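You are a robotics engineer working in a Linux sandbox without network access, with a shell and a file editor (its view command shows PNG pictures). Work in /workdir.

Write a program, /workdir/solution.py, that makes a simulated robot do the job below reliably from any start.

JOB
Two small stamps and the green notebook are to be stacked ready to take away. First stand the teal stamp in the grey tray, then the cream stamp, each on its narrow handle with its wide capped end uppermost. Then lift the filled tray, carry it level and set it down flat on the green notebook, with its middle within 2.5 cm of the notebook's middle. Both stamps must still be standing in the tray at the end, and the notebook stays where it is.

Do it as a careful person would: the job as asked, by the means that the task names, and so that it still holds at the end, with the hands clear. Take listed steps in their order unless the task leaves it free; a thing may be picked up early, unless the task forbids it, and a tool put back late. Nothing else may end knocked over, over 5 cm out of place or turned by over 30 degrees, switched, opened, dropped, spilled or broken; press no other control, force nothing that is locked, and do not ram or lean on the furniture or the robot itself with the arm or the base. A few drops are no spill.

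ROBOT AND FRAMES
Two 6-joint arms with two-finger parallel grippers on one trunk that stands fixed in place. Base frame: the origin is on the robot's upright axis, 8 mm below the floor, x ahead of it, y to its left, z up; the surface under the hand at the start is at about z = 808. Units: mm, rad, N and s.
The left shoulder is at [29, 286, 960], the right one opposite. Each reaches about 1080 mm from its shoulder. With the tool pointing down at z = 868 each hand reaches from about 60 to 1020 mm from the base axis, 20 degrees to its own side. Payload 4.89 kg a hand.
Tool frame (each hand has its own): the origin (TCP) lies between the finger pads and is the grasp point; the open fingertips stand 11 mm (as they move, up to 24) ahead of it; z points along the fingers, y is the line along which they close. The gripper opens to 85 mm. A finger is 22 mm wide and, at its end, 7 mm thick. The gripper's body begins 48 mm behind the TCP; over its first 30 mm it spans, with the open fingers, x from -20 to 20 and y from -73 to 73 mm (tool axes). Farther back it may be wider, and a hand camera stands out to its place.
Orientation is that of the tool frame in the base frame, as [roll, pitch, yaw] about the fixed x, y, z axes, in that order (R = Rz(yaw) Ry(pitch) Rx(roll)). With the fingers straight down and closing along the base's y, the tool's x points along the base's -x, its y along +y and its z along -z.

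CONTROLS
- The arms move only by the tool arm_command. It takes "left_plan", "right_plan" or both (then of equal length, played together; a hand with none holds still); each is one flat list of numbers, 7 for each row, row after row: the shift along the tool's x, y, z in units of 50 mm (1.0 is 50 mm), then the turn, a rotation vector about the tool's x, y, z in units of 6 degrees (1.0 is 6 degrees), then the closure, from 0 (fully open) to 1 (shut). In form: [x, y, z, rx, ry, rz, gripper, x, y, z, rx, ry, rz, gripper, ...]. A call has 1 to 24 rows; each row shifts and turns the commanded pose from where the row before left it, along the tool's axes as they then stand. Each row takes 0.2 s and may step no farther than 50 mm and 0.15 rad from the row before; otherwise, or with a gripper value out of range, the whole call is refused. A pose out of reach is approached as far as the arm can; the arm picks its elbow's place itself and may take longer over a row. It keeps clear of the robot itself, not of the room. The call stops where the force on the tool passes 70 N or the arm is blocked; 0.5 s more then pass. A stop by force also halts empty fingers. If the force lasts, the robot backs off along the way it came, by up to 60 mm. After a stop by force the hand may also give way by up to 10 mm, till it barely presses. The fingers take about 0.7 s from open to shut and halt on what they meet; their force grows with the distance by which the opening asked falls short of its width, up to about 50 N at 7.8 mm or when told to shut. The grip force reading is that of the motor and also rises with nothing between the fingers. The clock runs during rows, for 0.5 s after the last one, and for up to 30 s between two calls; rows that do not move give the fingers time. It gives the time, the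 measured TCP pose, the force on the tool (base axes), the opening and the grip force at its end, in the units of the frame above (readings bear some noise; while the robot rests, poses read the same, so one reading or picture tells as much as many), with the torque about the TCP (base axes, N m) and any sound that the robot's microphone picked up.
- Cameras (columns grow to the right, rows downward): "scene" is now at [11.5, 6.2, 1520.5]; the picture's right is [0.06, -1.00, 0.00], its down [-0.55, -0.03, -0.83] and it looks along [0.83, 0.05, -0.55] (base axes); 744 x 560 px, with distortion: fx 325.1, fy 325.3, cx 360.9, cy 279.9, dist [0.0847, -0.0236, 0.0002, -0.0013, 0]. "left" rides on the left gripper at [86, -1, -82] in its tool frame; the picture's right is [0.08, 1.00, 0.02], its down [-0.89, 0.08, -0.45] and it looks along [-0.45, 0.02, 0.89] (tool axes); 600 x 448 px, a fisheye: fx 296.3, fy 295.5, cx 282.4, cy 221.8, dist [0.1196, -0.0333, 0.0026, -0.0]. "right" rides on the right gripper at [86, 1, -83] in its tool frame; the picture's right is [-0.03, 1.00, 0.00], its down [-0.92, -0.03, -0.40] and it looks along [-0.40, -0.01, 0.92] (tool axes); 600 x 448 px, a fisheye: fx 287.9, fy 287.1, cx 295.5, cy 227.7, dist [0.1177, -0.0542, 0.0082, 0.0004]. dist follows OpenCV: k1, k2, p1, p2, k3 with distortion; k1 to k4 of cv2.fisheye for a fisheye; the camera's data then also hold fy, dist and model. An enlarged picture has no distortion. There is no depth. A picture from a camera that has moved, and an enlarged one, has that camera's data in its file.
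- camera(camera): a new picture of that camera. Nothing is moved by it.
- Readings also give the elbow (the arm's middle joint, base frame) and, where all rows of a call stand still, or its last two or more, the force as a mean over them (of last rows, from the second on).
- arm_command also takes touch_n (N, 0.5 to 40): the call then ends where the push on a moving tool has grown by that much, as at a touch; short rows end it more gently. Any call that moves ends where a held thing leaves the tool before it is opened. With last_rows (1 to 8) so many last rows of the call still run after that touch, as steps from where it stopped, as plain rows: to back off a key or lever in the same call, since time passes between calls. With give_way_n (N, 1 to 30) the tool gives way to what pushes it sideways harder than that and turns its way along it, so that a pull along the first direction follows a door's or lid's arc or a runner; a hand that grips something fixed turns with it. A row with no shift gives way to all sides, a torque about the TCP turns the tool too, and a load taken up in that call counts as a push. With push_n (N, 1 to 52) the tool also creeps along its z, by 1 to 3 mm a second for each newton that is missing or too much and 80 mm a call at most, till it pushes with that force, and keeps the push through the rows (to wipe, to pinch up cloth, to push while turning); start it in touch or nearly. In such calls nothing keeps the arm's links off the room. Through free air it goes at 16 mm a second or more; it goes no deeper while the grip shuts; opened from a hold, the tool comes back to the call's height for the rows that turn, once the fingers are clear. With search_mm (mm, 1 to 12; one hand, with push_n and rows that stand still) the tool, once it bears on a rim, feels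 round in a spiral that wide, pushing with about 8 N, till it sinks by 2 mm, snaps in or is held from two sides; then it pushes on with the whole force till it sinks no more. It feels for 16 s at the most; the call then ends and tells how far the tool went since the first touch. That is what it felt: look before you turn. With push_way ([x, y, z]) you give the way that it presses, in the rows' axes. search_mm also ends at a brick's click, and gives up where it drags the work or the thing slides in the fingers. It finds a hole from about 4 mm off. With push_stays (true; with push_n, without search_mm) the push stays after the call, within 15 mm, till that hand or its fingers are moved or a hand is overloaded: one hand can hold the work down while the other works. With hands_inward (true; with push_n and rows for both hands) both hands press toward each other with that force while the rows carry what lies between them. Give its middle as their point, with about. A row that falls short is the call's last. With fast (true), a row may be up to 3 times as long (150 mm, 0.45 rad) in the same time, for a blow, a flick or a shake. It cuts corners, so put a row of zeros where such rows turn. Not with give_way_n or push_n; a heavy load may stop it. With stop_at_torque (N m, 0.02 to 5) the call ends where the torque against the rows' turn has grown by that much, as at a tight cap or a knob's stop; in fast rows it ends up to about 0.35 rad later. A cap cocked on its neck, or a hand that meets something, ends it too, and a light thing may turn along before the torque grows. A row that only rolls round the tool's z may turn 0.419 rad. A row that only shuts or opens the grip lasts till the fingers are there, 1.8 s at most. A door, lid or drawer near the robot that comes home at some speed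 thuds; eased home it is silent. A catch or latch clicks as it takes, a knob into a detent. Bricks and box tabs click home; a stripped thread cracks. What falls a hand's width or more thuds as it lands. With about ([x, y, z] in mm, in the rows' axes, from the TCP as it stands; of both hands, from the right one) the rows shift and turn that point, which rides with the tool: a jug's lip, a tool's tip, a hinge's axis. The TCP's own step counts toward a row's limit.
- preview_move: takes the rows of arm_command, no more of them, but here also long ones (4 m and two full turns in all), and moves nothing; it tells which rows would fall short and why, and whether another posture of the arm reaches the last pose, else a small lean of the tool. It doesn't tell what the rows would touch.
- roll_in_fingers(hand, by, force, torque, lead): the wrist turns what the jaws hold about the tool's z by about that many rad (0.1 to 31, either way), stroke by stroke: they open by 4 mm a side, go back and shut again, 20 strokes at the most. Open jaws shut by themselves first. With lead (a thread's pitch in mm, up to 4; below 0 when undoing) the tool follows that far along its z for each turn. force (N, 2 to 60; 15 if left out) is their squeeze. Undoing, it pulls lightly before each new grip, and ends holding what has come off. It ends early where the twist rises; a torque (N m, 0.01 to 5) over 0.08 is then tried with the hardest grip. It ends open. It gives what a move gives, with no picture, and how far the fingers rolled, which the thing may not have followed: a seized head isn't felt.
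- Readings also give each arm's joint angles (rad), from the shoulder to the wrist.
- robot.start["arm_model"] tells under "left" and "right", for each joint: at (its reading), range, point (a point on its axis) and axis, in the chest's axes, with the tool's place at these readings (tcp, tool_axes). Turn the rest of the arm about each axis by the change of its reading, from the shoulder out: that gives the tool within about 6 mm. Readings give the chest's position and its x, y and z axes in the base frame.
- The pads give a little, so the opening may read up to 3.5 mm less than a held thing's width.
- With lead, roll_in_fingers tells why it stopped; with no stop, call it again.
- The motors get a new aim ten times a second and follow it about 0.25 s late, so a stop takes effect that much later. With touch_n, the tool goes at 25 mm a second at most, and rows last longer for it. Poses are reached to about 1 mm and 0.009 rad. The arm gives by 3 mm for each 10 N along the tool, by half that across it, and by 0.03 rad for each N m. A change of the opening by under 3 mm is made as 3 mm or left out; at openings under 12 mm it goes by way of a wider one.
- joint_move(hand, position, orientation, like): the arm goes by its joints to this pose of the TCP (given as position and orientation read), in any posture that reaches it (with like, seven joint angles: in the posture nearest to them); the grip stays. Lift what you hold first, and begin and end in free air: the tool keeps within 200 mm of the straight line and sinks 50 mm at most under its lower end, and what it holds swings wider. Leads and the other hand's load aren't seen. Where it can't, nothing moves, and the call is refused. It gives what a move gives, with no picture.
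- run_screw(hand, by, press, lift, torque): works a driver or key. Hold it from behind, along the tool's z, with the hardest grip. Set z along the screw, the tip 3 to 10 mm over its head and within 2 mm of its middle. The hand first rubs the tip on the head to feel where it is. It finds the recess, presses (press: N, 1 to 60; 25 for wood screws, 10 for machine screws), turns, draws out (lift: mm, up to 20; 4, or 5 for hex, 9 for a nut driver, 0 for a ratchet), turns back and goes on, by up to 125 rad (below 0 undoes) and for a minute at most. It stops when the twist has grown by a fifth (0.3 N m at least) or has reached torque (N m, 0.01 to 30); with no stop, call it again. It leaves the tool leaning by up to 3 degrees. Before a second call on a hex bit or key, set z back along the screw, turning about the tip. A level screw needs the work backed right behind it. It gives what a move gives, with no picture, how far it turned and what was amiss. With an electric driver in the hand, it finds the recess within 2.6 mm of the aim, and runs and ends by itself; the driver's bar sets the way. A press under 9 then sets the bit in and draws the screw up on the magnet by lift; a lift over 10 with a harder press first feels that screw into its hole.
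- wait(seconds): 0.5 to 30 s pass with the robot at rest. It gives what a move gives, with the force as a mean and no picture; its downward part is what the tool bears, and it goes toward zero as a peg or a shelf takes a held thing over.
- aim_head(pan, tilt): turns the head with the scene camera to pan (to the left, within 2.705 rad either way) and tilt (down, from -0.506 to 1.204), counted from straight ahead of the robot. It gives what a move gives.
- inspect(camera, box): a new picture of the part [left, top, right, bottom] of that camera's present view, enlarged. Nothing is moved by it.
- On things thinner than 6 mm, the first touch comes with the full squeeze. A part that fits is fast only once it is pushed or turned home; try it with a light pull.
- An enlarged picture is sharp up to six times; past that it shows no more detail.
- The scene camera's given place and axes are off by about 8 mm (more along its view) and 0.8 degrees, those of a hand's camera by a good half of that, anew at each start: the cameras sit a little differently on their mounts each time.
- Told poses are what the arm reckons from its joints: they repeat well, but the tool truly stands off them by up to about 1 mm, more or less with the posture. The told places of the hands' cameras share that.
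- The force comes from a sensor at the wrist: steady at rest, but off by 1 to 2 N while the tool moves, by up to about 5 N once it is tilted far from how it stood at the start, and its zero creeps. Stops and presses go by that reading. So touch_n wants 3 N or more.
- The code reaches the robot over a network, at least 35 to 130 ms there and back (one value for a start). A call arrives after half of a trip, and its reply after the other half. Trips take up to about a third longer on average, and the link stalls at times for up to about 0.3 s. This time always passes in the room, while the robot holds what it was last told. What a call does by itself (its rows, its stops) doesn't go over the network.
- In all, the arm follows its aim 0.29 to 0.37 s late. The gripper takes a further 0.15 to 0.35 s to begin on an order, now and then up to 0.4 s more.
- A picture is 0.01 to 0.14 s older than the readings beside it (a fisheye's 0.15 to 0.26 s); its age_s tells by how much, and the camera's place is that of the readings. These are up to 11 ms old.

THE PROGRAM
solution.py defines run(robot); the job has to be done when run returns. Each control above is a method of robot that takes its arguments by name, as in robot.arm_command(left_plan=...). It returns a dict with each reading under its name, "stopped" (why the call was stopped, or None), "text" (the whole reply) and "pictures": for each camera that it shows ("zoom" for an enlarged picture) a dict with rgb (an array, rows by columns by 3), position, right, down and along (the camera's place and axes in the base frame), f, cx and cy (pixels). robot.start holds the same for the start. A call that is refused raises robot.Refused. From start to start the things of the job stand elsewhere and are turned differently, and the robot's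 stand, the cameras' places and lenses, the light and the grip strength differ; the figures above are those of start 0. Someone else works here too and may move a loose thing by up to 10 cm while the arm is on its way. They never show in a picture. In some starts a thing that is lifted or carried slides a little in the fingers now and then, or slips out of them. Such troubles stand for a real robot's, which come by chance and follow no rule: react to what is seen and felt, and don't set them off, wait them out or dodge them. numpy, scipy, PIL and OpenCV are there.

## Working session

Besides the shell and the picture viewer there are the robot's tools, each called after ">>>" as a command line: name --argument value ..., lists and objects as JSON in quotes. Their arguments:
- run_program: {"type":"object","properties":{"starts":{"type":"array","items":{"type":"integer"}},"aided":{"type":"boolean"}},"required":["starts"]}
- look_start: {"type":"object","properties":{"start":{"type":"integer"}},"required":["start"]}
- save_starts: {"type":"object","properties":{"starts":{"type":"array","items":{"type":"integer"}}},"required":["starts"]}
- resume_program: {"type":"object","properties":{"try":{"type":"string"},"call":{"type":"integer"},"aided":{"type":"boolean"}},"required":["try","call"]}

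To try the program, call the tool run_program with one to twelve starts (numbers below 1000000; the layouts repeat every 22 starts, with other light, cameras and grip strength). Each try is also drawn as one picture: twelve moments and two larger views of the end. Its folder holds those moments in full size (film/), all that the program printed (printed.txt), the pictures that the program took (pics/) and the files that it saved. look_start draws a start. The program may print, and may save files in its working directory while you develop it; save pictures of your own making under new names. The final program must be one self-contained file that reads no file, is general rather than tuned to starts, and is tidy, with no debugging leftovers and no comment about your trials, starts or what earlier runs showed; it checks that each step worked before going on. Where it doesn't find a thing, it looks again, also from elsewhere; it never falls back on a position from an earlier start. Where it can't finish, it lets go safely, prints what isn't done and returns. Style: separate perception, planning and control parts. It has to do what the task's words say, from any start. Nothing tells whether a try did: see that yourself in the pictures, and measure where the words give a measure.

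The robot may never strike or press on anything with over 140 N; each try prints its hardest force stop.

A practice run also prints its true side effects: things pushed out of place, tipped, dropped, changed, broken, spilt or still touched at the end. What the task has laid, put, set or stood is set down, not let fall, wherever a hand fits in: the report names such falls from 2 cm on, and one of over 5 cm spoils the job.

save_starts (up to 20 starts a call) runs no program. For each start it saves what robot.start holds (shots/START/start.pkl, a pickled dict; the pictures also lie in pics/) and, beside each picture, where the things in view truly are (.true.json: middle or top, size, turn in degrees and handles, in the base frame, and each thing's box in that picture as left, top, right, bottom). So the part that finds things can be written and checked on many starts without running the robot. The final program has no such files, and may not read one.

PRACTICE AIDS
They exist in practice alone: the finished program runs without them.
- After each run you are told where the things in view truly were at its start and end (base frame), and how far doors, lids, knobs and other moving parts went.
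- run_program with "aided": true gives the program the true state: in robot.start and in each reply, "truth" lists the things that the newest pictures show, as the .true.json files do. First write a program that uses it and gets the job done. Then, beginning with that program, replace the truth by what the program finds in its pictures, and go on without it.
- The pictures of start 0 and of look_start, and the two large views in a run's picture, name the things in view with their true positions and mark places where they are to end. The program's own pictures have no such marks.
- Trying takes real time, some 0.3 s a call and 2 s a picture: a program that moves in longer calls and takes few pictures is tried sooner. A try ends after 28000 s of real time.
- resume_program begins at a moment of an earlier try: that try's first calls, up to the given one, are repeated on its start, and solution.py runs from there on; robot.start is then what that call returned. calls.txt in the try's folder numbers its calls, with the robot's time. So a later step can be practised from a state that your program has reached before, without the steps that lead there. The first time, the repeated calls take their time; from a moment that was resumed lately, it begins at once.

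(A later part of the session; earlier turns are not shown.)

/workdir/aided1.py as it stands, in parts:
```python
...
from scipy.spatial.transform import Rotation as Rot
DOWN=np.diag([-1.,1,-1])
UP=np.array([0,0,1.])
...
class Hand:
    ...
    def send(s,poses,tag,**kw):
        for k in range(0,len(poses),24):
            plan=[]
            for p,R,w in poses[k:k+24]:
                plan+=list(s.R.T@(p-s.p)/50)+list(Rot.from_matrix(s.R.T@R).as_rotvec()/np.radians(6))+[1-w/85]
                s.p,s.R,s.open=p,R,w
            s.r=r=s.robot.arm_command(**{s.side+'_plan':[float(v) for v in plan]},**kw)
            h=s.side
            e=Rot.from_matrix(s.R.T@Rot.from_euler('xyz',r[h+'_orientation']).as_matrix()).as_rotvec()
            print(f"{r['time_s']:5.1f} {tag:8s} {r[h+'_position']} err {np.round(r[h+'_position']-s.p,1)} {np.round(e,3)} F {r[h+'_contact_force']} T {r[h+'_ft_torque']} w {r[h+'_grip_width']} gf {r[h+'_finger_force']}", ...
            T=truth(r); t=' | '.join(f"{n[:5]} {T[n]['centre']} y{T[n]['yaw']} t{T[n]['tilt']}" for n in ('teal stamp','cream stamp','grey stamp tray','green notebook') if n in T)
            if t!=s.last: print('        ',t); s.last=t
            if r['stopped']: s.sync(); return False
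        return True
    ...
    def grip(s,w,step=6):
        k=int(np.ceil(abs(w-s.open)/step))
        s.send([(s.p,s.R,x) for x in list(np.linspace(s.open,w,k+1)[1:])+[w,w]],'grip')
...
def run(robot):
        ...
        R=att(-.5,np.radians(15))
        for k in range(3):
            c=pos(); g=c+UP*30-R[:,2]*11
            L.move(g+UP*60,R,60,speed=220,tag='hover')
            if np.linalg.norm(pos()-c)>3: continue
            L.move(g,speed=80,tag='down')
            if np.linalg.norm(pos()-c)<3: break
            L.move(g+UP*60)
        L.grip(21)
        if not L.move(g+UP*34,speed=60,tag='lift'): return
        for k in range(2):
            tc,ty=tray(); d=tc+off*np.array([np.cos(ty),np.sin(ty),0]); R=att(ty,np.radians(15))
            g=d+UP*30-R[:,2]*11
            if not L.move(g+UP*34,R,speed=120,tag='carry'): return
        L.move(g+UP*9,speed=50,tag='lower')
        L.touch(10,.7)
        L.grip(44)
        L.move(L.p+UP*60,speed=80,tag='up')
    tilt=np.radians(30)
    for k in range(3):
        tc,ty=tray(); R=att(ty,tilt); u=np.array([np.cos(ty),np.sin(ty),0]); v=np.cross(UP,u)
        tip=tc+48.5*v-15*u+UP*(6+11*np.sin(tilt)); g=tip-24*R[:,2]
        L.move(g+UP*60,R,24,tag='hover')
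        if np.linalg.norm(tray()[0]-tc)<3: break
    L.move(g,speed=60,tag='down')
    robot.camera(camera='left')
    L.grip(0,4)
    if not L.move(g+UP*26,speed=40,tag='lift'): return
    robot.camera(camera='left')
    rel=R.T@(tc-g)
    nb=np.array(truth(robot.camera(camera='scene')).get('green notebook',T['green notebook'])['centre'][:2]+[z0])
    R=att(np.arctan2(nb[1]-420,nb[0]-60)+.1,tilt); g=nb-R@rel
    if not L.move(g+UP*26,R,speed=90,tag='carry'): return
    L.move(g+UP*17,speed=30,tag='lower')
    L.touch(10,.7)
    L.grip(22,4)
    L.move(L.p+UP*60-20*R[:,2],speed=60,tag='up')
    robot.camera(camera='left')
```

```bash
cd /workdir && cut -c1-200 $(ls -d runs/* | tail -1)/printed.txt
```

```text
 61.5 grip     [668.1, 156.6, 840.1] err [0.  0.  0.2] [-0.003 -0.009 -0.   ] F [0.5, -0.3, 0.0] T [-0.01, -0.04, 0.06] w 2.7 gf 43.9  
         teal  [711.0, 90.0, 828.0] y-89.0 t0 | cream [642.0, 115.0, 828.0] y-85.0 t0 | grey  [677.0, 102.0, 819.0] y-110.0 t0 | green [939.0, 26.0, 814.0] y-147.0 t0
 62.7 grip     [668.0, 156.6, 840.1] err [-0.1  0.   0.2] [-0.003 -0.009 -0.   ] F [0.2, 0.0, 0.0] T [-0.05, -0.05, 0.05] w 2.7 gf 44.1  
 64.5 grip     [668.0, 156.6, 840.1] err [-0.1  0.   0.2] [-0.003 -0.009 -0.   ] F [0.0, -0.2, -0.8] T [0.02, -0.07, 0.04] w 24.1 gf 0.1  
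 67.3 grip     [668.0, 156.6, 840.1] err [-0.1  0.   0.2] [-0.003 -0.009 -0.   ] F [0.2, -0.3, -1.1] T [0.0, -0.07, 0.05] w 2.7 gf 44.1  
 68.5 grip     [668.0, 156.6, 840.1] err [-0.1  0.   0.2] [-0.003 -0.009 -0.   ] F [0.0, -0.3, -0.9] T [0.01, -0.07, 0.06] w 2.7 gf 44.3  
 70.3 grip     [668.0, 156.6, 840.1] err [-0.1  0.   0.2] [-0.003 -0.009 -0.   ] F [0.0, -0.4, -1.1] T [0.04, -0.09, 0.07] w 24.1 gf 0.1  
 72.5 grip     [668.0, 156.6, 840.1] err [-0.1  0.   0.2] [-0.002 -0.009 -0.   ] F [0.3, 0.0, -0.7] T [-0.02, -0.03, 0.02] w 2.7 gf 44.9  
 73.7 grip     [668.0, 156.6, 840.1] err [-0.1  0.   0.2] [-0.002 -0.009 -0.   ] F [0.1, -0.2, -0.7] T [0.01, -0.05, 0.03] w 2.7 gf 44.7  
 74.9 lift     [667.8, 156.8, 844.9] err [-0.3  0.2  0. ] [-0.003 -0.009 -0.   ] F [-0.2, 0.2, -1.1] T [-0.01, -0.09, -0.03] w 2.7 gf 44.7  
         teal  [711.0, 90.0, 833.0] y-89.0 t0 | cream [642.0, 115.0, 833.0] y-85.0 t0 | grey  [677.0, 102.0, 824.0] y-110.0 t0 | green [939.0, 26.0, 814.0] y-147.0 t0
 76.2 lift     [667.9, 156.7, 850.1] err [-0.2  0.1  0.2] [-0.003 -0.009 -0.   ] F [0.4, -0.1, -2.1] T [-0.01, -0.08, 0.0] w 2.7 gf 44.5  
         teal  [711.0, 90.0, 838.0] y-89.0 t0 | cream [642.0, 115.0, 838.0] y-85.0 t0 | grey  [677.0, 102.0, 829.0] y-110.0 t0 | green [939.0, 26.0, 814.0] y-147.0 t0
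 77.4 lift     [668.0, 156.7, 854.8] err [-0.1  0.1 -0.1] [-0.003 -0.009 -0.   ] F [0.4, -0.4, -1.5] T [0.05, -0.06, 0.01] w 2.7 gf 44.3  
         teal  [711.0, 90.0, 842.0] y-88.0 t0 | cream [642.0, 115.0, 842.0] y-85.0 t0 | grey  [677.0, 102.0, 833.0] y-110.0 t0 | green [939.0, 26.0, 814.0] y-147.0 t0
 78.6 lift     [667.9, 156.8, 859.9] err [-0.2  0.2  0. ] [-0.003 -0.009 -0.   ] F [0.5, -0.3, -1.2] T [0.06, 0.0, -0.01] w 2.7 gf 44.4  
         teal  [711.0, 90.0, 848.0] y-88.0 t0 | cream [642.0, 115.0, 848.0] y-85.0 t0 | grey  [677.0, 102.0, 839.0] y-110.0 t0 | green [939.0, 26.0, 814.0] y-147.0 t0
 79.8 lift     [667.2, 156.9, 864.9] err [-0.9  0.3  0. ] [-0.003 -0.009 -0.   ] F [0.1, 0.0, -1.5] T [0.03, -0.09, 0.0] w 2.7 gf 44.7  
         teal  [710.0, 90.0, 852.0] y-88.0 t0 | cream [642.0, 115.0, 852.0] y-85.0 t0 | grey  [676.0, 102.0, 843.0] y-110.0 t0 | green [939.0, 26.0, 814.0] y-147.0 t0
 83.4 carry    [667.2, 257.1, 864.3] err [-0.9  0.5 -0.6] [-0.003 -0.009 -0.   ] F [0.0, 0.7, -1.0] T [-0.07, -0.09, -0.05] w 2.7 gf 44.7  
         teal  [710.0, 190.0, 852.0] y-88.0 t0 | cream [642.0, 216.0, 852.0] y-85.0 t0 | grey  [676.0, 202.0, 843.0] y-110.0 t0 | green [939.0, 26.0, 814.0] y-147.0 t0
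 87.0 carry    [667.4, 157.1, 864.6] err [-0.7  0.5 -0.3] [ 0.002 -0.011 -0.003] F [0.4, 0.9, -2.0] T [-0.12, -0.07, -0.06] w 2.7 gf 44.8  
         teal  [711.0, 90.0, 853.0] y-88.0 t0 | cream [642.0, 116.0, 852.0] y-85.0 t0 | grey  [676.0, 102.0, 844.0] y-110.0 t0 | green [939.0, 26.0, 814.0] y-147.0 t0
 90.6 carry    [666.8, 256.5, 864.4] err [-1.3 -0.1 -0.5] [ 0.002 -0.011 -0.003] F [1.2, -0.8, -0.8] T [0.14, 0.07, 0.02] w 2.7 gf 44.5  
         teal  [710.0, 190.0, 849.0] y-88.0 t2 | cream [642.0, 215.0, 851.0] y-85.0 t2 | grey  [676.0, 202.0, 841.0] y-110.0 t2 | green [939.0, 26.0, 814.0] y-147.0 t0
 94.2 carry    [667.3, 157.2, 865.1] err [-0.8  0.6  0.2] [ 0.002 -0.011 -0.003] F [0.0, 0.2, -0.4] T [0.04, -0.01, 0.0] w 2.7 gf 44.8  
         teal  [710.0, 91.0, 850.0] y-88.0 t2 | cream [642.0, 116.0, 852.0] y-85.0 t2 | grey  [676.0, 103.0, 842.0] y-110.0 t2 | green [939.0, 26.0, 814.0] y-147.0 t0
```

```bash
cd /workdir && python3 - <<'E'
s=open('/workdir/aided1.py').read()
s=s.replace("DOWN=np.diag","import builtins\ndef print(*a):\n    with open('log.txt','a') as f: builtins.print(*a,file=f)\nDOWN=np.diag")
s=s.replace("    robot.camera(camera='left')\n    L.grip(0,4)\n","    L.grip(0,12); L.grip(0,12)\n")
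s=s.replace("    robot.camera(camera='left')\n    rel","    rel")
s=s.replace("L.grip(21)","L.grip(20,14)").replace("L.grip(44)","L.grip(44,12)").replace("L.grip(22,4)","L.grip(22,11)")
s=s.replace(", r['stopped'] or '',",",")
open('/workdir/solution.py','w').write(s)
E
```

```text
(no output)
```

>>> run_program --starts '[0,1,2,4,5,6,7,8,9,10,11,12]' --aided true

```text
start 0: the program ran to its end; ended at 76 s after 33 calls; force stops 0; side effects: none; picture: runs/006_start0/film.png
truly, at the start (base frame, mm): teal stamp middle [664.0, -119.0, 824.0], turned -97.0 degrees; grey stamp tray top [677.0, 102.0, 812.0], turned -110.0 degrees; cream stamp middle [637.0, -223.0, 824.0], turned -94.0 degrees; grey stamp tray middle [677.0, 102.0, 819.0], turned -110.0 degrees; green notebook middle [939.0, 26.0, 814.0], turned -147.0 degrees; cream stamp cap middle [637.0, -223.0, 838.0], turned -94.0 degrees; teal stamp cap middle [664.0, -119.0, 838.0], turned -97.0 degrees; stamped sheet middle [855.0, -316.0, 808.0], its own corners [[770.0, -199.0, 810.0], [741.0, -410.0, 808.0], [944.0, -435.0, 811.0], [968.0, -222.0, 808.0]], 100% lying open; violet ink pad lid middle [777.0, -536.0, 820.0], turned to -0.0 degrees (shut 0.0, open 178.0); violet ink pad middle [776.0, -537.0, 813.0], turned -142.0 degrees
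truly, at the end (base frame, mm): teal stamp middle [974.0, 16.0, 841.0], turned -87.0 degrees; grey stamp tray top [939.0, 27.0, 825.0], turned -108.0 degrees; cream stamp middle [905.0, 39.0, 841.0], turned -83.0 degrees; grey stamp tray middle [939.0, 27.0, 832.0], turned -108.0 degrees; green notebook middle [939.0, 26.0, 814.0], turned -147.0 degrees; cream stamp cap middle [905.0, 39.0, 855.0], turned -83.0 degrees; teal stamp cap middle [974.0, 16.0, 855.0], turned -87.0 degrees; blank white sheet middle [901.0, 356.0, 808.0], its own corners [[831.0, 464.0, 811.0], [823.0, 254.0, 811.0], [970.0, 248.0, 808.0], [979.0, 458.0, 808.0]], 100% lying open; sponge middle [1180.0, 291.0, 824.0]; red ink pad lid middle [1082.0, 393.0, 820.0], turned to -0.0 degrees (shut 0.0, open 178.0); red ink pad middle [1083.0, 393.0, 813.0], turned -42.0 degrees; violet ink pad lid middle [777.0, -536.0, 820.0], turned to -0.0 degrees (shut 0.0, open 178.0); stamped sheet middle [855.0, -316.0, 808.0], its own corners [[770.0, -199.0, 810.0], [741.0, -410.0, 808.0], [944.0, -435.0, 811.0], [968.0, -222.0, 808.0]], 100% lying open; violet ink pad middle [776.0, -537.0, 813.0], turned -142.0 degrees
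truly, parts that move: violet ink pad lid turns from 0 (shut) to 178 (open) degrees: -0 at the start, -0 to -0 on the way, -0 at the end; red ink pad lid turns from 0 (shut) to 178 (open) degrees: -0 at the start, -0 to -0 on the way, -0 at the end

start 1: the program ran to its end; ended at 78 s after 33 calls; force stops 0; side effects: none; picture: runs/006_start1/film.png
truly, at the start (base frame, mm): teal stamp middle [599.0, -83.0, 822.0], turned -85.0 degrees; grey stamp tray top [802.0, 132.0, 810.0], turned -82.0 degrees; cream stamp middle [600.0, -174.0, 822.0], turned -116.0 degrees; grey stamp tray middle [802.0, 132.0, 817.0], turned -82.0 degrees; green notebook middle [1005.0, 40.0, 813.0], turned -105.0 degrees; cream stamp cap middle [600.0, -174.0, 836.0], turned -116.0 degrees; teal stamp cap middle [599.0, -83.0, 836.0], turned -85.0 degrees; stamped sheet middle [792.0, -273.0, 807.0], its own corners [[709.0, -155.0, 809.0], [676.0, -365.0, 807.0], [879.0, -394.0, 810.0], [907.0, -181.0, 807.0]], 100% lying open; blank white sheet middle [852.0, 398.0, 807.0], its own corners [[784.0, 507.0, 809.0], [771.0, 298.0, 810.0], [919.0, 288.0, 807.0], [932.0, 498.0, 807.0]], 100% lying open
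truly, at the end (base frame, mm): teal stamp middle [1040.0, 30.0, 839.0], turned -73.0 degrees; grey stamp tray top [1005.0, 40.0, 823.0], turned -106.0 degrees; cream stamp middle [969.0, 50.0, 839.0], turned -103.0 degrees; grey stamp tray middle [1005.0, 40.0, 830.0], turned -106.0 degrees; green notebook middle [1005.0, 40.0, 813.0], turned -105.0 degrees; cream stamp cap middle [969.0, 50.0, 853.0], turned -103.0 degrees; teal stamp cap middle [1040.0, 30.0, 853.0], turned -73.0 degrees; red ink pad lid middle [989.0, 351.0, 818.0], turned to -0.0 degrees (shut 0.0, open 178.0); red ink pad middle [989.0, 350.0, 812.0], turned -107.0 degrees; sponge middle [1148.0, 374.0, 823.0]; blank white sheet middle [852.0, 398.0, 807.0], its own corners [[784.0, 507.0, 809.0], [771.0, 298.0, 810.0], [919.0, 288.0, 807.0], [932.0, 498.0, 807.0]], 100% lying open; pink duster middle [1306.0, 141.0, 750.0], its own corners [[1320.0, 220.0, 759.0], [1296.0, 90.0, 747.0], [1279.0, 62.0, 736.0], [1298.0, 210.0, 737.0]], 14% lying open; violet ink pad lid middle [745.0, -531.0, 818.0], turned to -0.0 degrees (shut 0.0, open 178.0); violet ink pad middle [745.0, -532.0, 812.0], turned -149.0 degrees; stamped sheet middle [792.0, -273.0, 807.0], its own corners [[709.0, -155.0, 809.0], [676.0, -365.0, 807.0], [879.0, -394.0, 810.0], [907.0, -181.0, 807.0]], 100% lying open; desk lamp plug middle [1254.0, 452.0, 956.0], turned -97.0 degrees
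truly, parts that move: violet ink pad lid turns from 0 (shut) to 178 (open) degrees: -0 at the start, -0 to -0 on the way, -0 at the end; red ink pad lid turns from 0 (shut) to 178 (open) degrees: -0 at the start, -0 to -0 on the way, -0 at the end

start 2: the program ran to its end; ended at 80 s after 35 calls; force stops 0; side effects: none; picture: runs/006_start2/film.png
truly, at the start (base frame, mm): teal stamp middle [624.0, -47.0, 810.0], turned -102.0 degrees; grey stamp tray top [532.0, 245.0, 798.0], turned -81.0 degrees; cream stamp middle [628.0, -125.0, 810.0], turned -74.0 degrees; grey stamp tray middle [532.0, 245.0, 805.0], turned -81.0 degrees; green notebook middle [909.0, 36.0, 801.0], turned 112.0 degrees; cream stamp cap middle [628.0, -125.0, 824.0], turned -74.0 degrees; teal stamp cap middle [624.0, -47.0, 824.0], turned -102.0 degrees; stamped sheet middle [846.0, -191.0, 795.0], its own corners [[742.0, -91.0, 797.0], [750.0, -303.0, 794.0], [954.0, -293.0, 798.0], [941.0, -79.0, 794.0]], 100% lying open; blank white sheet middle [776.0, 479.0, 795.0], its own corners [[689.0, 573.0, 797.0], [716.0, 365.0, 798.0], [863.0, 384.0, 794.0], [835.0, 592.0, 794.0]], 100% lying open
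truly, at the end (base frame, mm): teal stamp middle [943.0, 24.0, 827.0], turned -92.0 degrees; grey stamp tray top [909.0, 36.0, 811.0], turned -109.0 degrees; cream stamp middle [877.0, 47.0, 827.0], turned -64.0 degrees; grey stamp tray middle [909.0, 36.0, 818.0], turned -109.0 degrees; green notebook middle [909.0, 36.0, 801.0], turned 112.0 degrees; cream stamp cap middle [877.0, 47.0, 841.0], turned -64.0 degrees; teal stamp cap middle [943.0, 24.0, 841.0], turned -92.0 degrees; stamped sheet middle [846.0, -191.0, 795.0], its own corners [[742.0, -91.0, 797.0], [750.0, -303.0, 794.0], [954.0, -293.0, 798.0], [941.0, -79.0, 794.0]], 100% lying open; sponge middle [1059.0, 464.0, 811.0]; blank white sheet middle [776.0, 479.0, 795.0], its own corners [[689.0, 573.0, 797.0], [716.0, 365.0, 798.0], [863.0, 384.0, 794.0], [835.0, 592.0, 794.0]], 100% lying open; red ink pad lid middle [911.0, 525.0, 806.0], turned to -0.0 degrees (shut 0.0, open 178.0); red ink pad middle [912.0, 525.0, 799.0], turned -54.0 degrees
truly, parts that move: violet ink pad lid turns from 0 (shut) to 178 (open) degrees: -0 at the start, -0 to -0 on the way, -0 at the end; red ink pad lid turns from 0 (shut) to 178 (open) degrees: -0 at the start, -0 to -0 on the way, -0 at the end

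start 4: the program ran to its end; ended at 70 s after 33 calls; force stops 0; side effects: none; picture: runs/006_start4/film.png
truly, at the start (base frame, mm): teal stamp middle [649.0, -6.0, 813.0], turned -84.0 degrees; grey stamp tray top [650.0, 100.0, 801.0], turned -95.0 degrees; cream stamp middle [673.0, -121.0, 813.0], turned -70.0 degrees; grey stamp tray middle [650.0, 100.0, 808.0], turned -95.0 degrees; green notebook middle [893.0, 89.0, 803.0], turned -13.0 degrees; cream stamp cap middle [673.0, -121.0, 827.0], turned -70.0 degrees; teal stamp cap middle [649.0, -6.0, 827.0], turned -84.0 degrees
truly, at the end (base frame, mm): teal stamp middle [928.0, 80.0, 830.0], turned -71.0 degrees; grey stamp tray top [893.0, 90.0, 814.0], turned -106.0 degrees; cream stamp middle [858.0, 100.0, 830.0], turned -57.0 degrees; grey stamp tray middle [893.0, 90.0, 821.0], turned -106.0 degrees; green notebook middle [893.0, 89.0, 803.0], turned -13.0 degrees; cream stamp cap middle [858.0, 100.0, 844.0], turned -57.0 degrees; teal stamp cap middle [928.0, 80.0, 844.0], turned -71.0 degrees; stamped sheet middle [893.0, -156.0, 797.0], its own corners [[786.0, -60.0, 799.0], [801.0, -272.0, 797.0], [1005.0, -255.0, 800.0], [984.0, -41.0, 797.0]], 100% lying open; blank white sheet middle [799.0, 510.0, 797.0], its own corners [[708.0, 602.0, 800.0], [743.0, 395.0, 801.0], [889.0, 419.0, 797.0], [854.0, 626.0, 797.0]], 100% lying open; sponge middle [1120.0, 498.0, 813.0]
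truly, parts that move: violet ink pad lid turns from 0 (shut) to 178 (open) degrees: -0 at the start, -0 to -0 on the way, -0 at the end; red ink pad lid turns from 0 (shut) to 178 (open) degrees: -0 at the start, -0 to -0 on the way, -0 at the end

start 5: the program ran to its end; ended at 71 s after 33 calls; force stops 0; side effects: none; picture: runs/006_start5/film.png
truly, at the start (base frame, mm): teal stamp middle [685.0, 4.0, 819.0], turned -106.0 degrees; grey stamp tray top [752.0, 225.0, 807.0], turned -99.0 degrees; cream stamp middle [682.0, -107.0, 819.0], turned -84.0 degrees; grey stamp tray middle [752.0, 225.0, 814.0], turned -99.0 degrees; green notebook middle [843.0, 65.0, 809.0], turned -73.0 degrees; cream stamp cap middle [682.0, -107.0, 833.0], turned -84.0 degrees; teal stamp cap middle [685.0, 4.0, 833.0], turned -106.0 degrees; violet ink pad lid middle [874.0, -346.0, 815.0], turned to -0.0 degrees (shut 0.0, open 178.0); violet ink pad middle [873.0, -346.0, 808.0], turned -140.0 degrees; stamped sheet middle [908.0, -171.0, 803.0], its own corners [[806.0, -69.0, 805.0], [810.0, -281.0, 803.0], [1015.0, -275.0, 806.0], [1006.0, -60.0, 803.0]], 100% lying open; blank white sheet middle [850.0, 500.0, 803.0], its own corners [[765.0, 596.0, 806.0], [789.0, 388.0, 807.0], [936.0, 404.0, 803.0], [912.0, 613.0, 803.0]], 100% lying open
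truly, at the end (base frame, mm): teal stamp middle [878.0, 55.0, 836.0], turned -96.0 degrees; grey stamp tray top [844.0, 66.0, 820.0], turned -108.0 degrees; cream stamp middle [809.0, 77.0, 836.0], turned -74.0 degrees; grey stamp tray middle [844.0, 66.0, 827.0], turned -108.0 degrees; green notebook middle [843.0, 65.0, 809.0], turned -73.0 degrees; cream stamp cap middle [809.0, 77.0, 850.0], turned -74.0 degrees; teal stamp cap middle [878.0, 55.0, 850.0], turned -96.0 degrees; stamped sheet middle [908.0, -171.0, 803.0], its own corners [[806.0, -69.0, 805.0], [810.0, -281.0, 803.0], [1015.0, -275.0, 806.0], [1006.0, -60.0, 803.0]], 100% lying open; blank white sheet middle [850.0, 500.0, 803.0], its own corners [[765.0, 596.0, 806.0], [789.0, 388.0, 807.0], [936.0, 404.0, 803.0], [912.0, 613.0, 803.0]], 100% lying open
truly, parts that move: violet ink pad lid turns from 0 (shut) to 178 (open) degrees: -0 at the start, -0 to -0 on the way, -0 at the end; red ink pad lid turns from 0 (shut) to 178 (open) degrees: -0 at the start, -0 to -0 on the way, -0 at the end

start 6: the program ran to its end; ended at 79 s after 33 calls; force stops 0; side effects: none; picture: runs/006_start6/film.png
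truly, at the start (base frame, mm): teal stamp middle [633.0, -18.0, 809.0], turned -92.0 degrees; grey stamp tray top [766.0, 220.0, 797.0], turned -69.0 degrees; cream stamp middle [629.0, -125.0, 809.0], turned -103.0 degrees; grey stamp tray middle [766.0, 220.0, 804.0], turned -69.0 degrees; green notebook middle [987.0, 163.0, 800.0], turned 3.0 degrees; cream stamp cap middle [629.0, -125.0, 823.0], turned -103.0 degrees; teal stamp cap middle [633.0, -18.0, 823.0], turned -92.0 degrees; blank white sheet middle [776.0, 496.0, 794.0], its own corners [[688.0, 590.0, 796.0], [717.0, 382.0, 797.0], [864.0, 403.0, 793.0], [834.0, 610.0, 793.0]], 100% lying open; red ink pad lid middle [935.0, 466.0, 805.0], turned to -0.0 degrees (shut 0.0, open 178.0); red ink pad middle [936.0, 465.0, 798.0], turned -79.0 degrees; stamped sheet middle [853.0, -173.0, 794.0], its own corners [[748.0, -74.0, 796.0], [757.0, -286.0, 793.0], [962.0, -274.0, 797.0], [947.0, -60.0, 793.0]], 100% lying open
truly, at the end (base frame, mm): teal stamp middle [1022.0, 155.0, 826.0], turned -73.0 degrees; grey stamp tray top [987.0, 161.0, 810.0], turned -100.0 degrees; cream stamp middle [951.0, 167.0, 826.0], turned -85.0 degrees; grey stamp tray middle [987.0, 161.0, 817.0], turned -100.0 degrees; green notebook middle [987.0, 163.0, 800.0], turned 3.0 degrees; cream stamp cap middle [951.0, 167.0, 840.0], turned -85.0 degrees; teal stamp cap middle [1022.0, 155.0, 840.0], turned -73.0 degrees; red ink pad lid middle [935.0, 466.0, 805.0], turned to -0.0 degrees (shut 0.0, open 178.0); red ink pad middle [936.0, 465.0, 798.0], turned -79.0 degrees; sponge middle [1048.0, 492.0, 810.0]; blank white sheet middle [776.0, 496.0, 794.0], its own corners [[688.0, 590.0, 796.0], [717.0, 382.0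, 797.0], [864.0, 403.0, 793.0], [834.0, 610.0, 793.0]], 100% lying open; pink duster middle [1272.0, 336.0, 737.0], its own corners [[1270.0, 417.0, 745.0], [1273.0, 284.0, 734.0], [1262.0, 253.0, 722.0], [1250.0, 403.0, 724.0]], 14% lying open; stamped sheet middle [853.0, -173.0, 794.0], its own corners [[748.0, -74.0, 796.0], [757.0, -286.0, 793.0], [962.0, -274.0, 797.0], [947.0, -60.0, 793.0]], 100% lying open
truly, parts that move: red ink pad lid turns from 0 (shut) to 178 (open) degrees: -0 at the start, -0 to -0 on the way, -0 at the end; violet ink pad lid turns from 0 (shut) to 178 (open) degrees: -0 at the start, -0 to -0 on the way, -0 at the end

start 7: the program ran to its end; ended at 77 s after 33 calls; force stops 0; side effects: none; picture: runs/006_start7/film.png
truly, at the start (base frame, mm): teal stamp middle [689.0, 6.0, 814.0], turned -102.0 degrees; grey stamp tray top [725.0, 222.0, 802.0], turned -80.0 degrees; cream stamp middle [689.0, -97.0, 814.0], turned -94.0 degrees; grey stamp tray middle [725.0, 222.0, 809.0], turned -80.0 degrees; green notebook middle [937.0, 108.0, 804.0], turned 10.0 degrees; cream stamp cap middle [689.0, -97.0, 828.0], turned -94.0 degrees; teal stamp cap middle [689.0, 6.0, 828.0], turned -102.0 degrees
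truly, at the end (base frame, mm): teal stamp middle [973.0, 100.0, 831.0], turned -87.0 degrees; grey stamp tray top [938.0, 108.0, 815.0], turned -104.0 degrees; cream stamp middle [903.0, 116.0, 831.0], turned -79.0 degrees; grey stamp tray middle [938.0, 108.0, 822.0], turned -104.0 degrees; green notebook middle [937.0, 108.0, 804.0], turned 10.0 degrees; cream stamp cap middle [903.0, 116.0, 845.0], turned -79.0 degrees; teal stamp cap middle [973.0, 100.0, 845.0], turned -87.0 degrees; stamped sheet middle [913.0, -153.0, 798.0], its own corners [[805.0, -57.0, 800.0], [821.0, -269.0, 798.0], [1025.0, -251.0, 801.0], [1003.0, -37.0, 798.0]], 100% lying open; blank white sheet middle [817.0, 514.0, 798.0], its own corners [[727.0, 605.0, 801.0], [762.0, 398.0, 801.0], [908.0, 423.0, 798.0], [872.0, 630.0, 798.0]], 100% lying open; red ink pad lid middle [951.0, 553.0, 810.0], turned to -0.0 degrees (shut 0.0, open 178.0); red ink pad middle [952.0, 552.0, 803.0], turned -83.0 degrees; sponge middle [1065.0, 562.0, 814.0]
truly, parts that move: violet ink pad lid turns from 0 (shut) to 178 (open) degrees: -0 at the start, -0 to -0 on the way, -0 at the end; red ink pad lid turns from 0 (shut) to 178 (open) degrees: -0 at the start, -0 to -0 on the way, -0 at the end

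start 8: the program ran to its end; ended at 72 s after 33 calls; force stops 0; side effects: none; picture: runs/006_start8/film.png
truly, at the start (base frame, mm): teal stamp middle [647.0, -80.0, 818.0], turned -74.0 degrees; grey stamp tray top [584.0, 69.0, 806.0], turned -95.0 degrees; cream stamp middle [664.0, -189.0, 818.0], turned -89.0 degrees; grey stamp tray middle [584.0, 69.0, 813.0], turned -95.0 degrees; green notebook middle [787.0, 43.0, 809.0], turned 94.0 degrees; cream stamp cap middle [664.0, -189.0, 832.0], turned -89.0 degrees; teal stamp cap middle [647.0, -80.0, 832.0], turned -74.0 degrees; violet ink pad lid middle [814.0, -493.0, 814.0], turned to -0.0 degrees (shut 0.0, open 178.0); violet ink pad middle [814.0, -494.0, 808.0], turned -96.0 degrees
truly, at the end (base frame, mm): teal stamp middle [820.0, 29.0, 835.0], turned -67.0 degrees; grey stamp tray top [786.0, 43.0, 819.0], turned -111.0 degrees; cream stamp middle [753.0, 56.0, 835.0], turned -82.0 degrees; grey stamp tray middle [786.0, 43.0, 826.0], turned -111.0 degrees; green notebook middle [787.0, 43.0, 809.0], turned 94.0 degrees; cream stamp cap middle [753.0, 56.0, 849.0], turned -82.0 degrees; teal stamp cap middle [820.0, 29.0, 849.0], turned -67.0 degrees; blank white sheet middle [850.0, 419.0, 803.0], its own corners [[770.0, 519.0, 805.0], [783.0, 310.0, 806.0], [931.0, 319.0, 803.0], [917.0, 529.0, 803.0]], 100% lying open; red ink pad lid middle [1003.0, 365.0, 814.0], turned to -0.0 degrees (shut 0.0, open 178.0); red ink pad middle [1004.0, 365.0, 808.0], turned -51.0 degrees; stamped sheet middle [877.0, -254.0, 803.0], its own corners [[779.0, -147.0, 805.0], [773.0, -360.0, 803.0], [978.0, -363.0, 806.0], [979.0, -148.0, 803.0]], 100% lying open
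truly, parts that move: violet ink pad lid turns from 0 (shut) to 178 (open) degrees: -0 at the start, -0 to -0 on the way, -0 at the end; red ink pad lid turns from 0 (shut) to 178 (open) degrees: -0 at the start, -0 to -0 on the way, -0 at the end

start 9: the program ran to its end; ended at 81 s after 35 calls; force stops 0; side effects: none; picture: runs/006_start9/film.png
truly, at the start (base frame, mm): teal stamp middle [630.0, -65.0, 817.0], turned -96.0 degrees; grey stamp tray top [636.0, 289.0, 805.0], turned -89.0 degrees; cream stamp middle [638.0, -165.0, 817.0], turned -96.0 degrees; grey stamp tray middle [636.0, 289.0, 812.0], turned -89.0 degrees; green notebook middle [885.0, 22.0, 808.0], turned 135.0 degrees; cream stamp cap middle [638.0, -165.0, 831.0], turned -96.0 degrees; teal stamp cap middle [630.0, -65.0, 831.0], turned -96.0 degrees; stamped sheet middle [832.0, -256.0, 801.0], its own corners [[743.0, -142.0, 803.0], [721.0, -354.0, 801.0], [925.0, -373.0, 805.0], [942.0, -159.0, 801.0]], 100% lying open; violet ink pad lid middle [837.0, -422.0, 813.0], turned to -0.0 degrees (shut 0.0, open 178.0); violet ink pad middle [837.0, -423.0, 806.0], turned -107.0 degrees
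truly, at the end (base frame, mm): teal stamp middle [919.0, 10.0, 834.0], turned -87.0 degrees; grey stamp tray top [886.0, 22.0, 818.0], turned -110.0 degrees; cream stamp middle [851.0, 33.0, 834.0], turned -87.0 degrees; grey stamp tray middle [886.0, 22.0, 825.0], turned -110.0 degrees; green notebook middle [885.0, 22.0, 808.0], turned 135.0 degrees; cream stamp cap middle [851.0, 33.0, 848.0], turned -87.0 degrees; teal stamp cap middle [919.0, 10.0, 848.0], turned -87.0 degrees; blank white sheet middle [858.0, 417.0, 801.0], its own corners [[786.0, 523.0, 804.0], [783.0, 313.0, 805.0], [931.0, 311.0, 801.0], [933.0, 521.0, 801.0]], 100% lying open; stamped sheet middle [832.0, -256.0, 801.0], its own corners [[743.0, -142.0, 803.0], [721.0, -354.0, 801.0], [925.0, -373.0, 805.0], [942.0, -159.0, 801.0]], 100% lying open; sponge middle [1100.0, 344.0, 817.0]; red ink pad lid middle [1003.0, 465.0, 813.0], turned to -0.0 degrees (shut 0.0, open 178.0); red ink pad middle [1003.0, 464.0, 806.0], turned -101.0 degrees
truly, parts that move: violet ink pad lid turns from 0 (shut) to 178 (open) degrees: -0 at the start, -0 to -0 on the way, -0 at the end; red ink pad lid turns from 0 (shut) to 178 (open) degrees: -0 at the start, -0 to -0 on the way, -0 at the end

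start 10: the program ran to its end; ended at 77 s after 34 calls; force stops 0; side effects: none; picture: runs/006_start10/film.png
truly, at the start (base frame, mm): teal stamp middle [656.0, 10.0, 806.0], turned -90.0 degrees; grey stamp tray top [603.0, 240.0, 794.0], turned -100.0 degrees; cream stamp middle [653.0, -92.0, 806.0], turned -95.0 degrees; grey stamp tray middle [603.0, 240.0, 801.0], turned -100.0 degrees; green notebook middle [994.0, 208.0, 797.0], turned 126.0 degrees; cream stamp cap middle [653.0, -92.0, 820.0], turned -95.0 degrees; teal stamp cap middle [656.0, 10.0, 820.0], turned -90.0 degrees; stamped sheet middle [873.0, -166.0, 790.0], its own corners [[774.0, -61.0, 793.0], [772.0, -274.0, 790.0], [976.0, -273.0, 794.0], [973.0, -58.0, 790.0]], 100% lying open; blank white sheet middle [834.0, 506.0, 790.0], its own corners [[751.0, 605.0, 793.0], [769.0, 396.0, 794.0], [916.0, 408.0, 790.0], [899.0, 617.0, 790.0]], 100% lying open; violet ink pad lid middle [814.0, -413.0, 802.0], turned to -0.0 degrees (shut 0.0, open 178.0); violet ink pad middle [815.0, -414.0, 795.0], turned -43.0 degrees
truly, at the end (base frame, mm): teal stamp middle [1029.0, 203.0, 823.0], turned -69.0 degrees; grey stamp tray top [993.0, 208.0, 807.0], turned -97.0 degrees; cream stamp middle [958.0, 212.0, 823.0], turned -73.0 degrees; grey stamp tray middle [993.0, 208.0, 814.0], turned -97.0 degrees; green notebook middle [994.0, 208.0, 797.0], turned 126.0 degrees; cream stamp cap middle [958.0, 212.0, 837.0], turned -73.0 degrees; teal stamp cap middle [1029.0, 203.0, 837.0], turned -69.0 degrees; red ink pad lid middle [975.0, 465.0, 802.0], turned to -0.0 degrees (shut 0.0, open 178.0); red ink pad middle [974.0, 464.0, 795.0], turned -123.0 degrees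; sponge middle [1103.0, 449.0, 806.0]; blank white sheet middle [834.0, 506.0, 790.0], its own corners [[751.0, 605.0, 793.0], [769.0, 396.0, 794.0], [916.0, 408.0, 790.0], [899.0, 617.0, 790.0]], 100% lying open; desk lamp plug middle [1224.0, 619.0, 940.0], turned -88.0 degrees; desk lamp cord middle [1191.0, 633.0, 827.0]
truly, parts that move: violet ink pad lid turns from 0 (shut) to 178 (open) degrees: -0 at the start, -0 to -0 on the way, -0 at the end; red ink pad lid turns from 0 (shut) to 178 (open) degrees: -0 at the start, -0 to -0 on the way, -0 at the end

start 11: the program ran to its end; ended at 81 s after 35 calls; force stops 0; side effects: none; picture: runs/006_start11/film.png
truly, at the start (base frame, mm): teal stamp middle [627.0, 2.0, 819.0], turned -88.0 degrees; grey stamp tray top [849.0, 298.0, 807.0], turned -68.0 degrees; cream stamp middle [633.0, -108.0, 819.0], turned -85.0 degrees; grey stamp tray middle [849.0, 298.0, 814.0], turned -68.0 degrees; green notebook middle [884.0, 118.0, 810.0], turned -164.0 degrees; cream stamp cap middle [633.0, -108.0, 833.0], turned -85.0 degrees; teal stamp cap middle [627.0, 2.0, 833.0], turned -88.0 degrees; stamped sheet middle [853.0, -155.0, 804.0], its own corners [[747.0, -57.0, 806.0], [759.0, -269.0, 804.0], [963.0, -255.0, 807.0], [946.0, -41.0, 804.0]], 100% lying open
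truly, at the end (base frame, mm): teal stamp middle [920.0, 111.0, 836.0], turned -74.0 degrees; grey stamp tray top [885.0, 120.0, 820.0], turned -104.0 degrees; cream stamp middle [849.0, 128.0, 836.0], turned -71.0 degrees; grey stamp tray middle [885.0, 120.0, 827.0], turned -104.0 degrees; green notebook middle [884.0, 118.0, 810.0], turned -164.0 degrees; cream stamp cap middle [849.0, 128.0, 850.0], turned -71.0 degrees; teal stamp cap middle [920.0, 111.0, 850.0], turned -74.0 degrees; red ink pad lid middle [935.0, 483.0, 815.0], turned to -0.0 degrees (shut 0.0, open 178.0); red ink pad middle [935.0, 482.0, 808.0], turned -72.0 degrees; stamped sheet middle [853.0, -155.0, 804.0], its own corners [[747.0, -57.0, 806.0], [759.0, -269.0, 804.0], [963.0, -255.0, 807.0], [946.0, -41.0, 804.0]], 100% lying open; blank white sheet middle [771.0, 513.0, 804.0], its own corners [[683.0, 606.0, 806.0], [714.0, 399.0, 807.0], [860.0, 420.0, 804.0], [829.0, 628.0, 804.0]], 100% lying open; sponge middle [1066.0, 531.0, 820.0]
truly, parts that move: red ink pad lid turns from 0 (shut) to 178 (open) degrees: -0 at the start, -0 to -0 on the way, -0 at the end; desk lamp switch slides from 0 (shut) to 2 (open) mm: -0 at the start, -0 to -0 on the way, -0 at the end; violet ink pad lid turns from 0 (shut) to 178 (open) degrees: -0 at the start, -0 to -0 on the way, -0 at the end

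start 12: the program ran to its end; ended at 73 s after 34 calls; force stops 0; side effects: none; picture: runs/006_start12/film.png
truly, at the start (base frame, mm): teal stamp middle [609.0, -46.0, 815.0], turned -77.0 degrees; grey stamp tray top [600.0, 116.0, 803.0], turned -102.0 degrees; cream stamp middle [609.0, -156.0, 815.0], turned -98.0 degrees; grey stamp tray middle [600.0, 116.0, 810.0], turned -102.0 degrees; green notebook middle [871.0, 34.0, 806.0], turned 122.0 degrees; cream stamp cap middle [609.0, -156.0, 829.0], turned -98.0 degrees; teal stamp cap middle [609.0, -46.0, 829.0], turned -77.0 degrees; blank white sheet middle [805.0, 460.0, 800.0], its own corners [[725.0, 560.0, 802.0], [737.0, 351.0, 803.0], [885.0, 359.0, 800.0], [873.0, 569.0, 800.0]], 100% lying open; violet ink pad lid middle [763.0, -419.0, 811.0], turned to -0.0 degrees (shut 0.0, open 178.0); stamped sheet middle [825.0, -214.0, 800.0], its own corners [[729.0, -106.0, 802.0], [721.0, -318.0, 800.0], [926.0, -324.0, 803.0], [928.0, -109.0, 800.0]], 100% lying open; violet ink pad middle [763.0, -420.0, 805.0], turned -101.0 degrees
truly, at the end (base frame, mm): teal stamp middle [905.0, 23.0, 832.0], turned -68.0 degrees; grey stamp tray top [871.0, 35.0, 816.0], turned -110.0 degrees; cream stamp middle [837.0, 47.0, 832.0], turned -89.0 degrees; grey stamp tray middle [871.0, 35.0, 823.0], turned -110.0 degrees; green notebook middle [871.0, 34.0, 806.0], turned 122.0 degrees; cream stamp cap middle [837.0, 47.0, 846.0], turned -89.0 degrees; teal stamp cap middle [905.0, 23.0, 846.0], turned -68.0 degrees; stamped sheet middle [825.0, -214.0, 800.0], its own corners [[729.0, -106.0, 802.0], [721.0, -318.0, 800.0], [926.0, -324.0, 803.0], [928.0, -109.0, 800.0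]], 100% lying open; red ink pad lid middle [946.0, 417.0, 811.0], turned to -0.0 degrees (shut 0.0, open 178.0); red ink pad middle [947.0, 417.0, 805.0], turned -47.0 degrees; blank white sheet middle [805.0, 460.0, 800.0], its own corners [[725.0, 560.0, 802.0], [737.0, 351.0, 803.0], [885.0, 359.0, 800.0], [873.0, 569.0, 800.0]], 100% lying open; violet ink pad lid middle [763.0, -419.0, 811.0], turned to -0.0 degrees (shut 0.0, open 178.0); violet ink pad middle [763.0, -420.0, 805.0], turned -101.0 degrees; sponge middle [1054.0, 467.0, 816.0]
truly, parts that move: violet ink pad lid turns from 0 (shut) to 178 (open) degrees: -0 at the start, -0 to -0 on the way, -0 at the end; red ink pad lid turns from 0 (shut) to 178 (open) degrees: -0 at the start, -0 to -0 on the way, -0 at the end
```

```bash
cd /workdir; python3 - <<'E'
import re,glob
for f in sorted(glob.glob('runs/006_*/log.txt')):
    o=[];st=None
    for l in open(f):
        m=re.match(r'\s*([\d.]+) (\w+)\s+\[(.*?)\].* w ([\d.]+) gf ([\d.]+)(.*)',l)
        if m:
            tag=m[2]; z=float(m[3].split(',')[2]); w=float(m[4])
            if float(m[5])>1: o.append(f"{tag[:2]}{float(m[5]):.0f}")
            elif o and o[-1]!='|': o.append('|')
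            if m[6].strip() and 'as much as' not in m[6]: o.append(m[6])
        else:
            t=re.findall(r' t(\d+)',l)
            if any(int(x)>0 for x in t): o.append('T'+','.join(t))
    print(f[9:16],' '.join(o))
E
```

```text
start0/ gr29 li29 ca30 ca29 lo29 to29 | gr30 li29 ca29 ca29 lo29 to29 | gr45 gr45 li45 ca44 lo45 to45 |
start1/ gr45 li45 ca45 ca45 lo44 to45 | gr45 li46 ca45 ca46 lo45 to45 | gr71 gr72 li71 ca72 lo71 to72 |
start10 gr24 li24 ca24 ca24 lo24 to25 | gr24 li24 ca24 ca25 lo24 to24 | gr27 gr27 li27 ca27 T3,3,3,0 ca27 T3,3,3,0 lo27 T2,2,2,0 to28 |
start11 gr46 li46 ca45 ca45 ca46 lo46 to45 | gr48 li48 ca48 T0,1,0,0 ca48 ca47 lo48 to48 | gr89 gr89 li89 ca89 T2,2,2,0 lo90 to89 T1,1,1,0 |
start12 gr21 li20 ca21 ca21 lo21 to21 | gr16 li16 ca16 ca17 lo16 to16 | gr22 gr22 li22 ca22 ca22 lo22 to22 |
start2/ gr39 li39 ca39 ca39 lo39 to39 | gr47 li47 ca46 ca46 ca47 lo47 to46 | gr75 gr76 li75 ca74 ca75 T4,4,4,0 lo75 T3,3,3,0 to75 T3,3,3,0 |
start4/ gr20 li21 ca21 ca20 lo20 to20 | gr20 li20 ca21 ca21 lo20 to20 | gr30 gr30 li30 ca30 lo30 to30 |
start5/ gr54 li54 ca54 ca53 lo54 to54 | gr55 li55 ca56 ca56 lo56 to56 | gr90 gr90 li90 ca90 lo89 to91 |
start6/ gr32 li32 ca32 ca32 lo32 to32 | gr32 li32 ca31 ca31 lo32 to32 | gr48 gr48 li48 ca48 lo48 to49 |
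start7/ gr38 li38 ca38 ca38 lo38 to38 | gr44 li44 ca45 ca45 lo45 to45 | gr73 gr73 li72 ca73 lo72 to72 |
start8/ gr32 li32 ca32 ca32 lo32 to33 | gr32 li32 ca33 ca32 lo33 to32 | gr50 gr49 li50 ca49 lo50 to49 |
start9/ gr32 li31 ca31 ca31 lo32 to31 | gr31 li31 ca31 ca32 ca31 lo32 to32 | gr60 gr59 li59 ca60 ca59 lo59 to60 |
```

```bash
cd /workdir && for s in 2 10 11; do tail -14 runs/006_start$s/log.txt | sed -e 's/ F \[.*w / w /' -e 's/| green.*//' -e 's/\.0//g'| cut -c1-130; echo; done
```

```text
 60 grip     [497.6, 288.8, 826] err [-0.1  0.1 -0.3] [ 005  001 -0.   ] w 2.9 gf 75.6 
 62 lift     [497.3, 288.8, 851.8] err [-0.4  0.1 -0.5] [ 005  001 -0.   ] w 2.9 gf 74.7 
         teal  [567, 250, 840] y-64 t0 | cream [496, 240, 840] y-36 t0 | grey  [532, 245, 831] y-81 t0 
 67.6 carry    [759.9, 159.1, 852.5] err [-0.4  0.1  0.2] [ 002 -003 -006] w 2.9 gf 74.5 
         teal  [815, 101, 841] y-82 t0 | cream [744, 112, 841] y-54 t0 | grey  [779, 107, 832] y-99 t0 
 71.5 carry    [898.4, 90.8, 852.7] err [-0.5  0.2  0.4] [ 003 -003 -006] w 2.9 gf 75.3 
         teal  [943, 24, 834] y-92 t4 | cream [876, 47, 839] y-63 t4 | grey  [909, 36, 827] y-108 t4 
 72.8 lower    [898.5, 90.9, 847.6] err [-0.4  0.3  4.3] [ 005 -021 -006] w 2.9 gf 75.4 
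         teal  [944, 24, 830] y-92 t3 | cream [876, 47, 834] y-63 t3 | grey  [909, 36, 823] y-108 t3 
 74.6 touch    [898.9, 90.7, 847.5] err [ 0.   0.1 14.7] [ 001 -02  -004] w lies on the row's line, as far along as the tool got"]
         teal  [944, 24, 830] y-92 t3 | cream [877, 47, 833] y-63 t3 | grey  [910, 36, 823] y-108 t3 
 77 grip     [898.9, 90.6, 846.7] err [ 0.  -0.1 -0.8] [-004  021  002] w 22.1 gf 0.1 
         teal  [943, 24, 827] y-92 t0 | cream [877, 47, 827] y-64 t0 | grey  [909, 36, 818] y-109 t0 
 79.9 up       [891.2, 93.1, 923.8] err [ 1.8 -0.8 -1. ] [-004  021  002] w 22.1 gf 0 

 57.8 grip     [584.9, 293.1, 822.2] err [ 0.1  0.6 -0.1] [-002  002  0.   ] w 2.9 gf 26.7 
 59.6 lift     [585, 293.2, 848.2] err [ 0.2  0.7 -0.1] [-003  002  002] w 2.9 gf 26.6 
         teal  [638, 234, 836] y-72 t0 | cream [567, 247, 836] y-76 t0 | grey  [603, 241, 827] y-100 t0 
 65.2 carry    [895.4, 266, 848.2] err [-0.6 -0.  -0.1] [-0.    -001  009] w 2.9 gf 26.8 
         teal  [951, 209, 831] y-70 t3 | cream [880, 219, 834] y-74 t3 | grey  [915, 214, 823] y-98 t3 
 67.9 carry    [972.6, 259.2, 848.1] err [-0.6 -0.3 -0.2] [-0.    -0.     002] w 2.9 gf 27.2 
         teal  [1029, 203, 831] y-69 t3 | cream [958, 212, 835] y-73 t3 | grey  [993, 208, 824] y-97 t3 
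 69.2 lower    [972.9, 259.3, 840.8] err [-0.3 -0.2  1.5] [ 002 -01   002] w 2.9 gf 26.8 
         teal  [1029, 203, 825] y-69 t2 | cream [958, 212, 827] y-73 t2 | grey  [993, 208, 817] y-97 t2 
 71.8 touch    [972.3, 259.2, 837.5] err [-0.9 -0.3  8.7] [ 004 -01   0.   ] w lies on the row's line, as far along as the tool go
         teal  [1029, 203, 823] y-69 t0 | cream [958, 212, 824] y-73 t0 | grey  [993, 208, 814] y-97 t0 
 74.1 grip     [972.3, 259.4, 837.1] err [ 0.   0.2 -0.4] [-002  01   002] w 21.6 gf 0.1 
         teal  [1029, 203, 823] y-69 t0 | cream [958, 212, 823] y-73 t0 | grey  [993, 208, 814] y-97 t0 
 77 up       [964.1, 260.3, 915] err [ 1.7 -0.1  0.2] [-002  01   002] w 21.6 gf 0 

 65 grip     [805.6, 333.4, 834.8] err [-0.2  0.5 -0.5] [-001 -002 -003] w 2.9 gf 89.1 
         teal  [883, 314, 823] y-38 t0 | cream [815, 285, 823] y-34 t0 | grey  [848, 299, 814] y-68 t0 
 66.1 grip     [805.6, 333.4, 834.8] err [-0.2  0.5 -0.5] [-001 -002 -003] w 2.9 gf 88.7 
 68.1 lift     [805.4, 333.8, 860.7] err [-0.4  0.9 -0.6] [-001 -002 -003] w 2.9 gf 88.9 
         teal  [883, 314, 849] y-38 t0 | cream [815, 285, 849] y-34 t0 | grey  [848, 300, 840] y-68 t0 
 72.2 carry    [870.1, 172, 861] err [ 0.2  0.3 -0.3] [-007 -004 -006] w 2.9 gf 89 
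         teal  [921, 111, 838] y-74 t2 | cream [849, 128, 840] y-70 t2 | grey  [884, 120, 830] y-104 t2 
 73.6 lower    [870.4, 172.4, 857.7] err [0.5 0.7 5.4] [-001 -029 -002] w 2.9 gf 89.6 
         teal  [921, 111, 837] y-74 t0 | cream [849, 128, 837] y-71 t0 | grey  [885, 120, 828] y-104 t0 
 75.1 touch    [870.7, 172.1, 858.6] err [ 0.8  0.4 16.8] [-002 -019 -003] w lies on the row's line, as far along as the tool got"
         teal  [921, 111, 837] y-74 t1 | cream [849, 128, 838] y-71 t1 | grey  [885, 120, 828] y-104 t1 
 77.9 grip     [870.2, 172.3, 857.1] err [-0.5  0.2 -1.5] [0.    019 0.   ] w 22 gf 0.1 
         teal  [920, 111, 836] y-74 t0 | cream [849, 128, 836] y-71 t0 | grey  [885, 120, 827] y-104 t0 
 80.8 up       [862.1, 174.3, 934.9] err [ 1.1 -0.3 -1. ] [0.    019 0.   ] w 22 gf 0.1 
```

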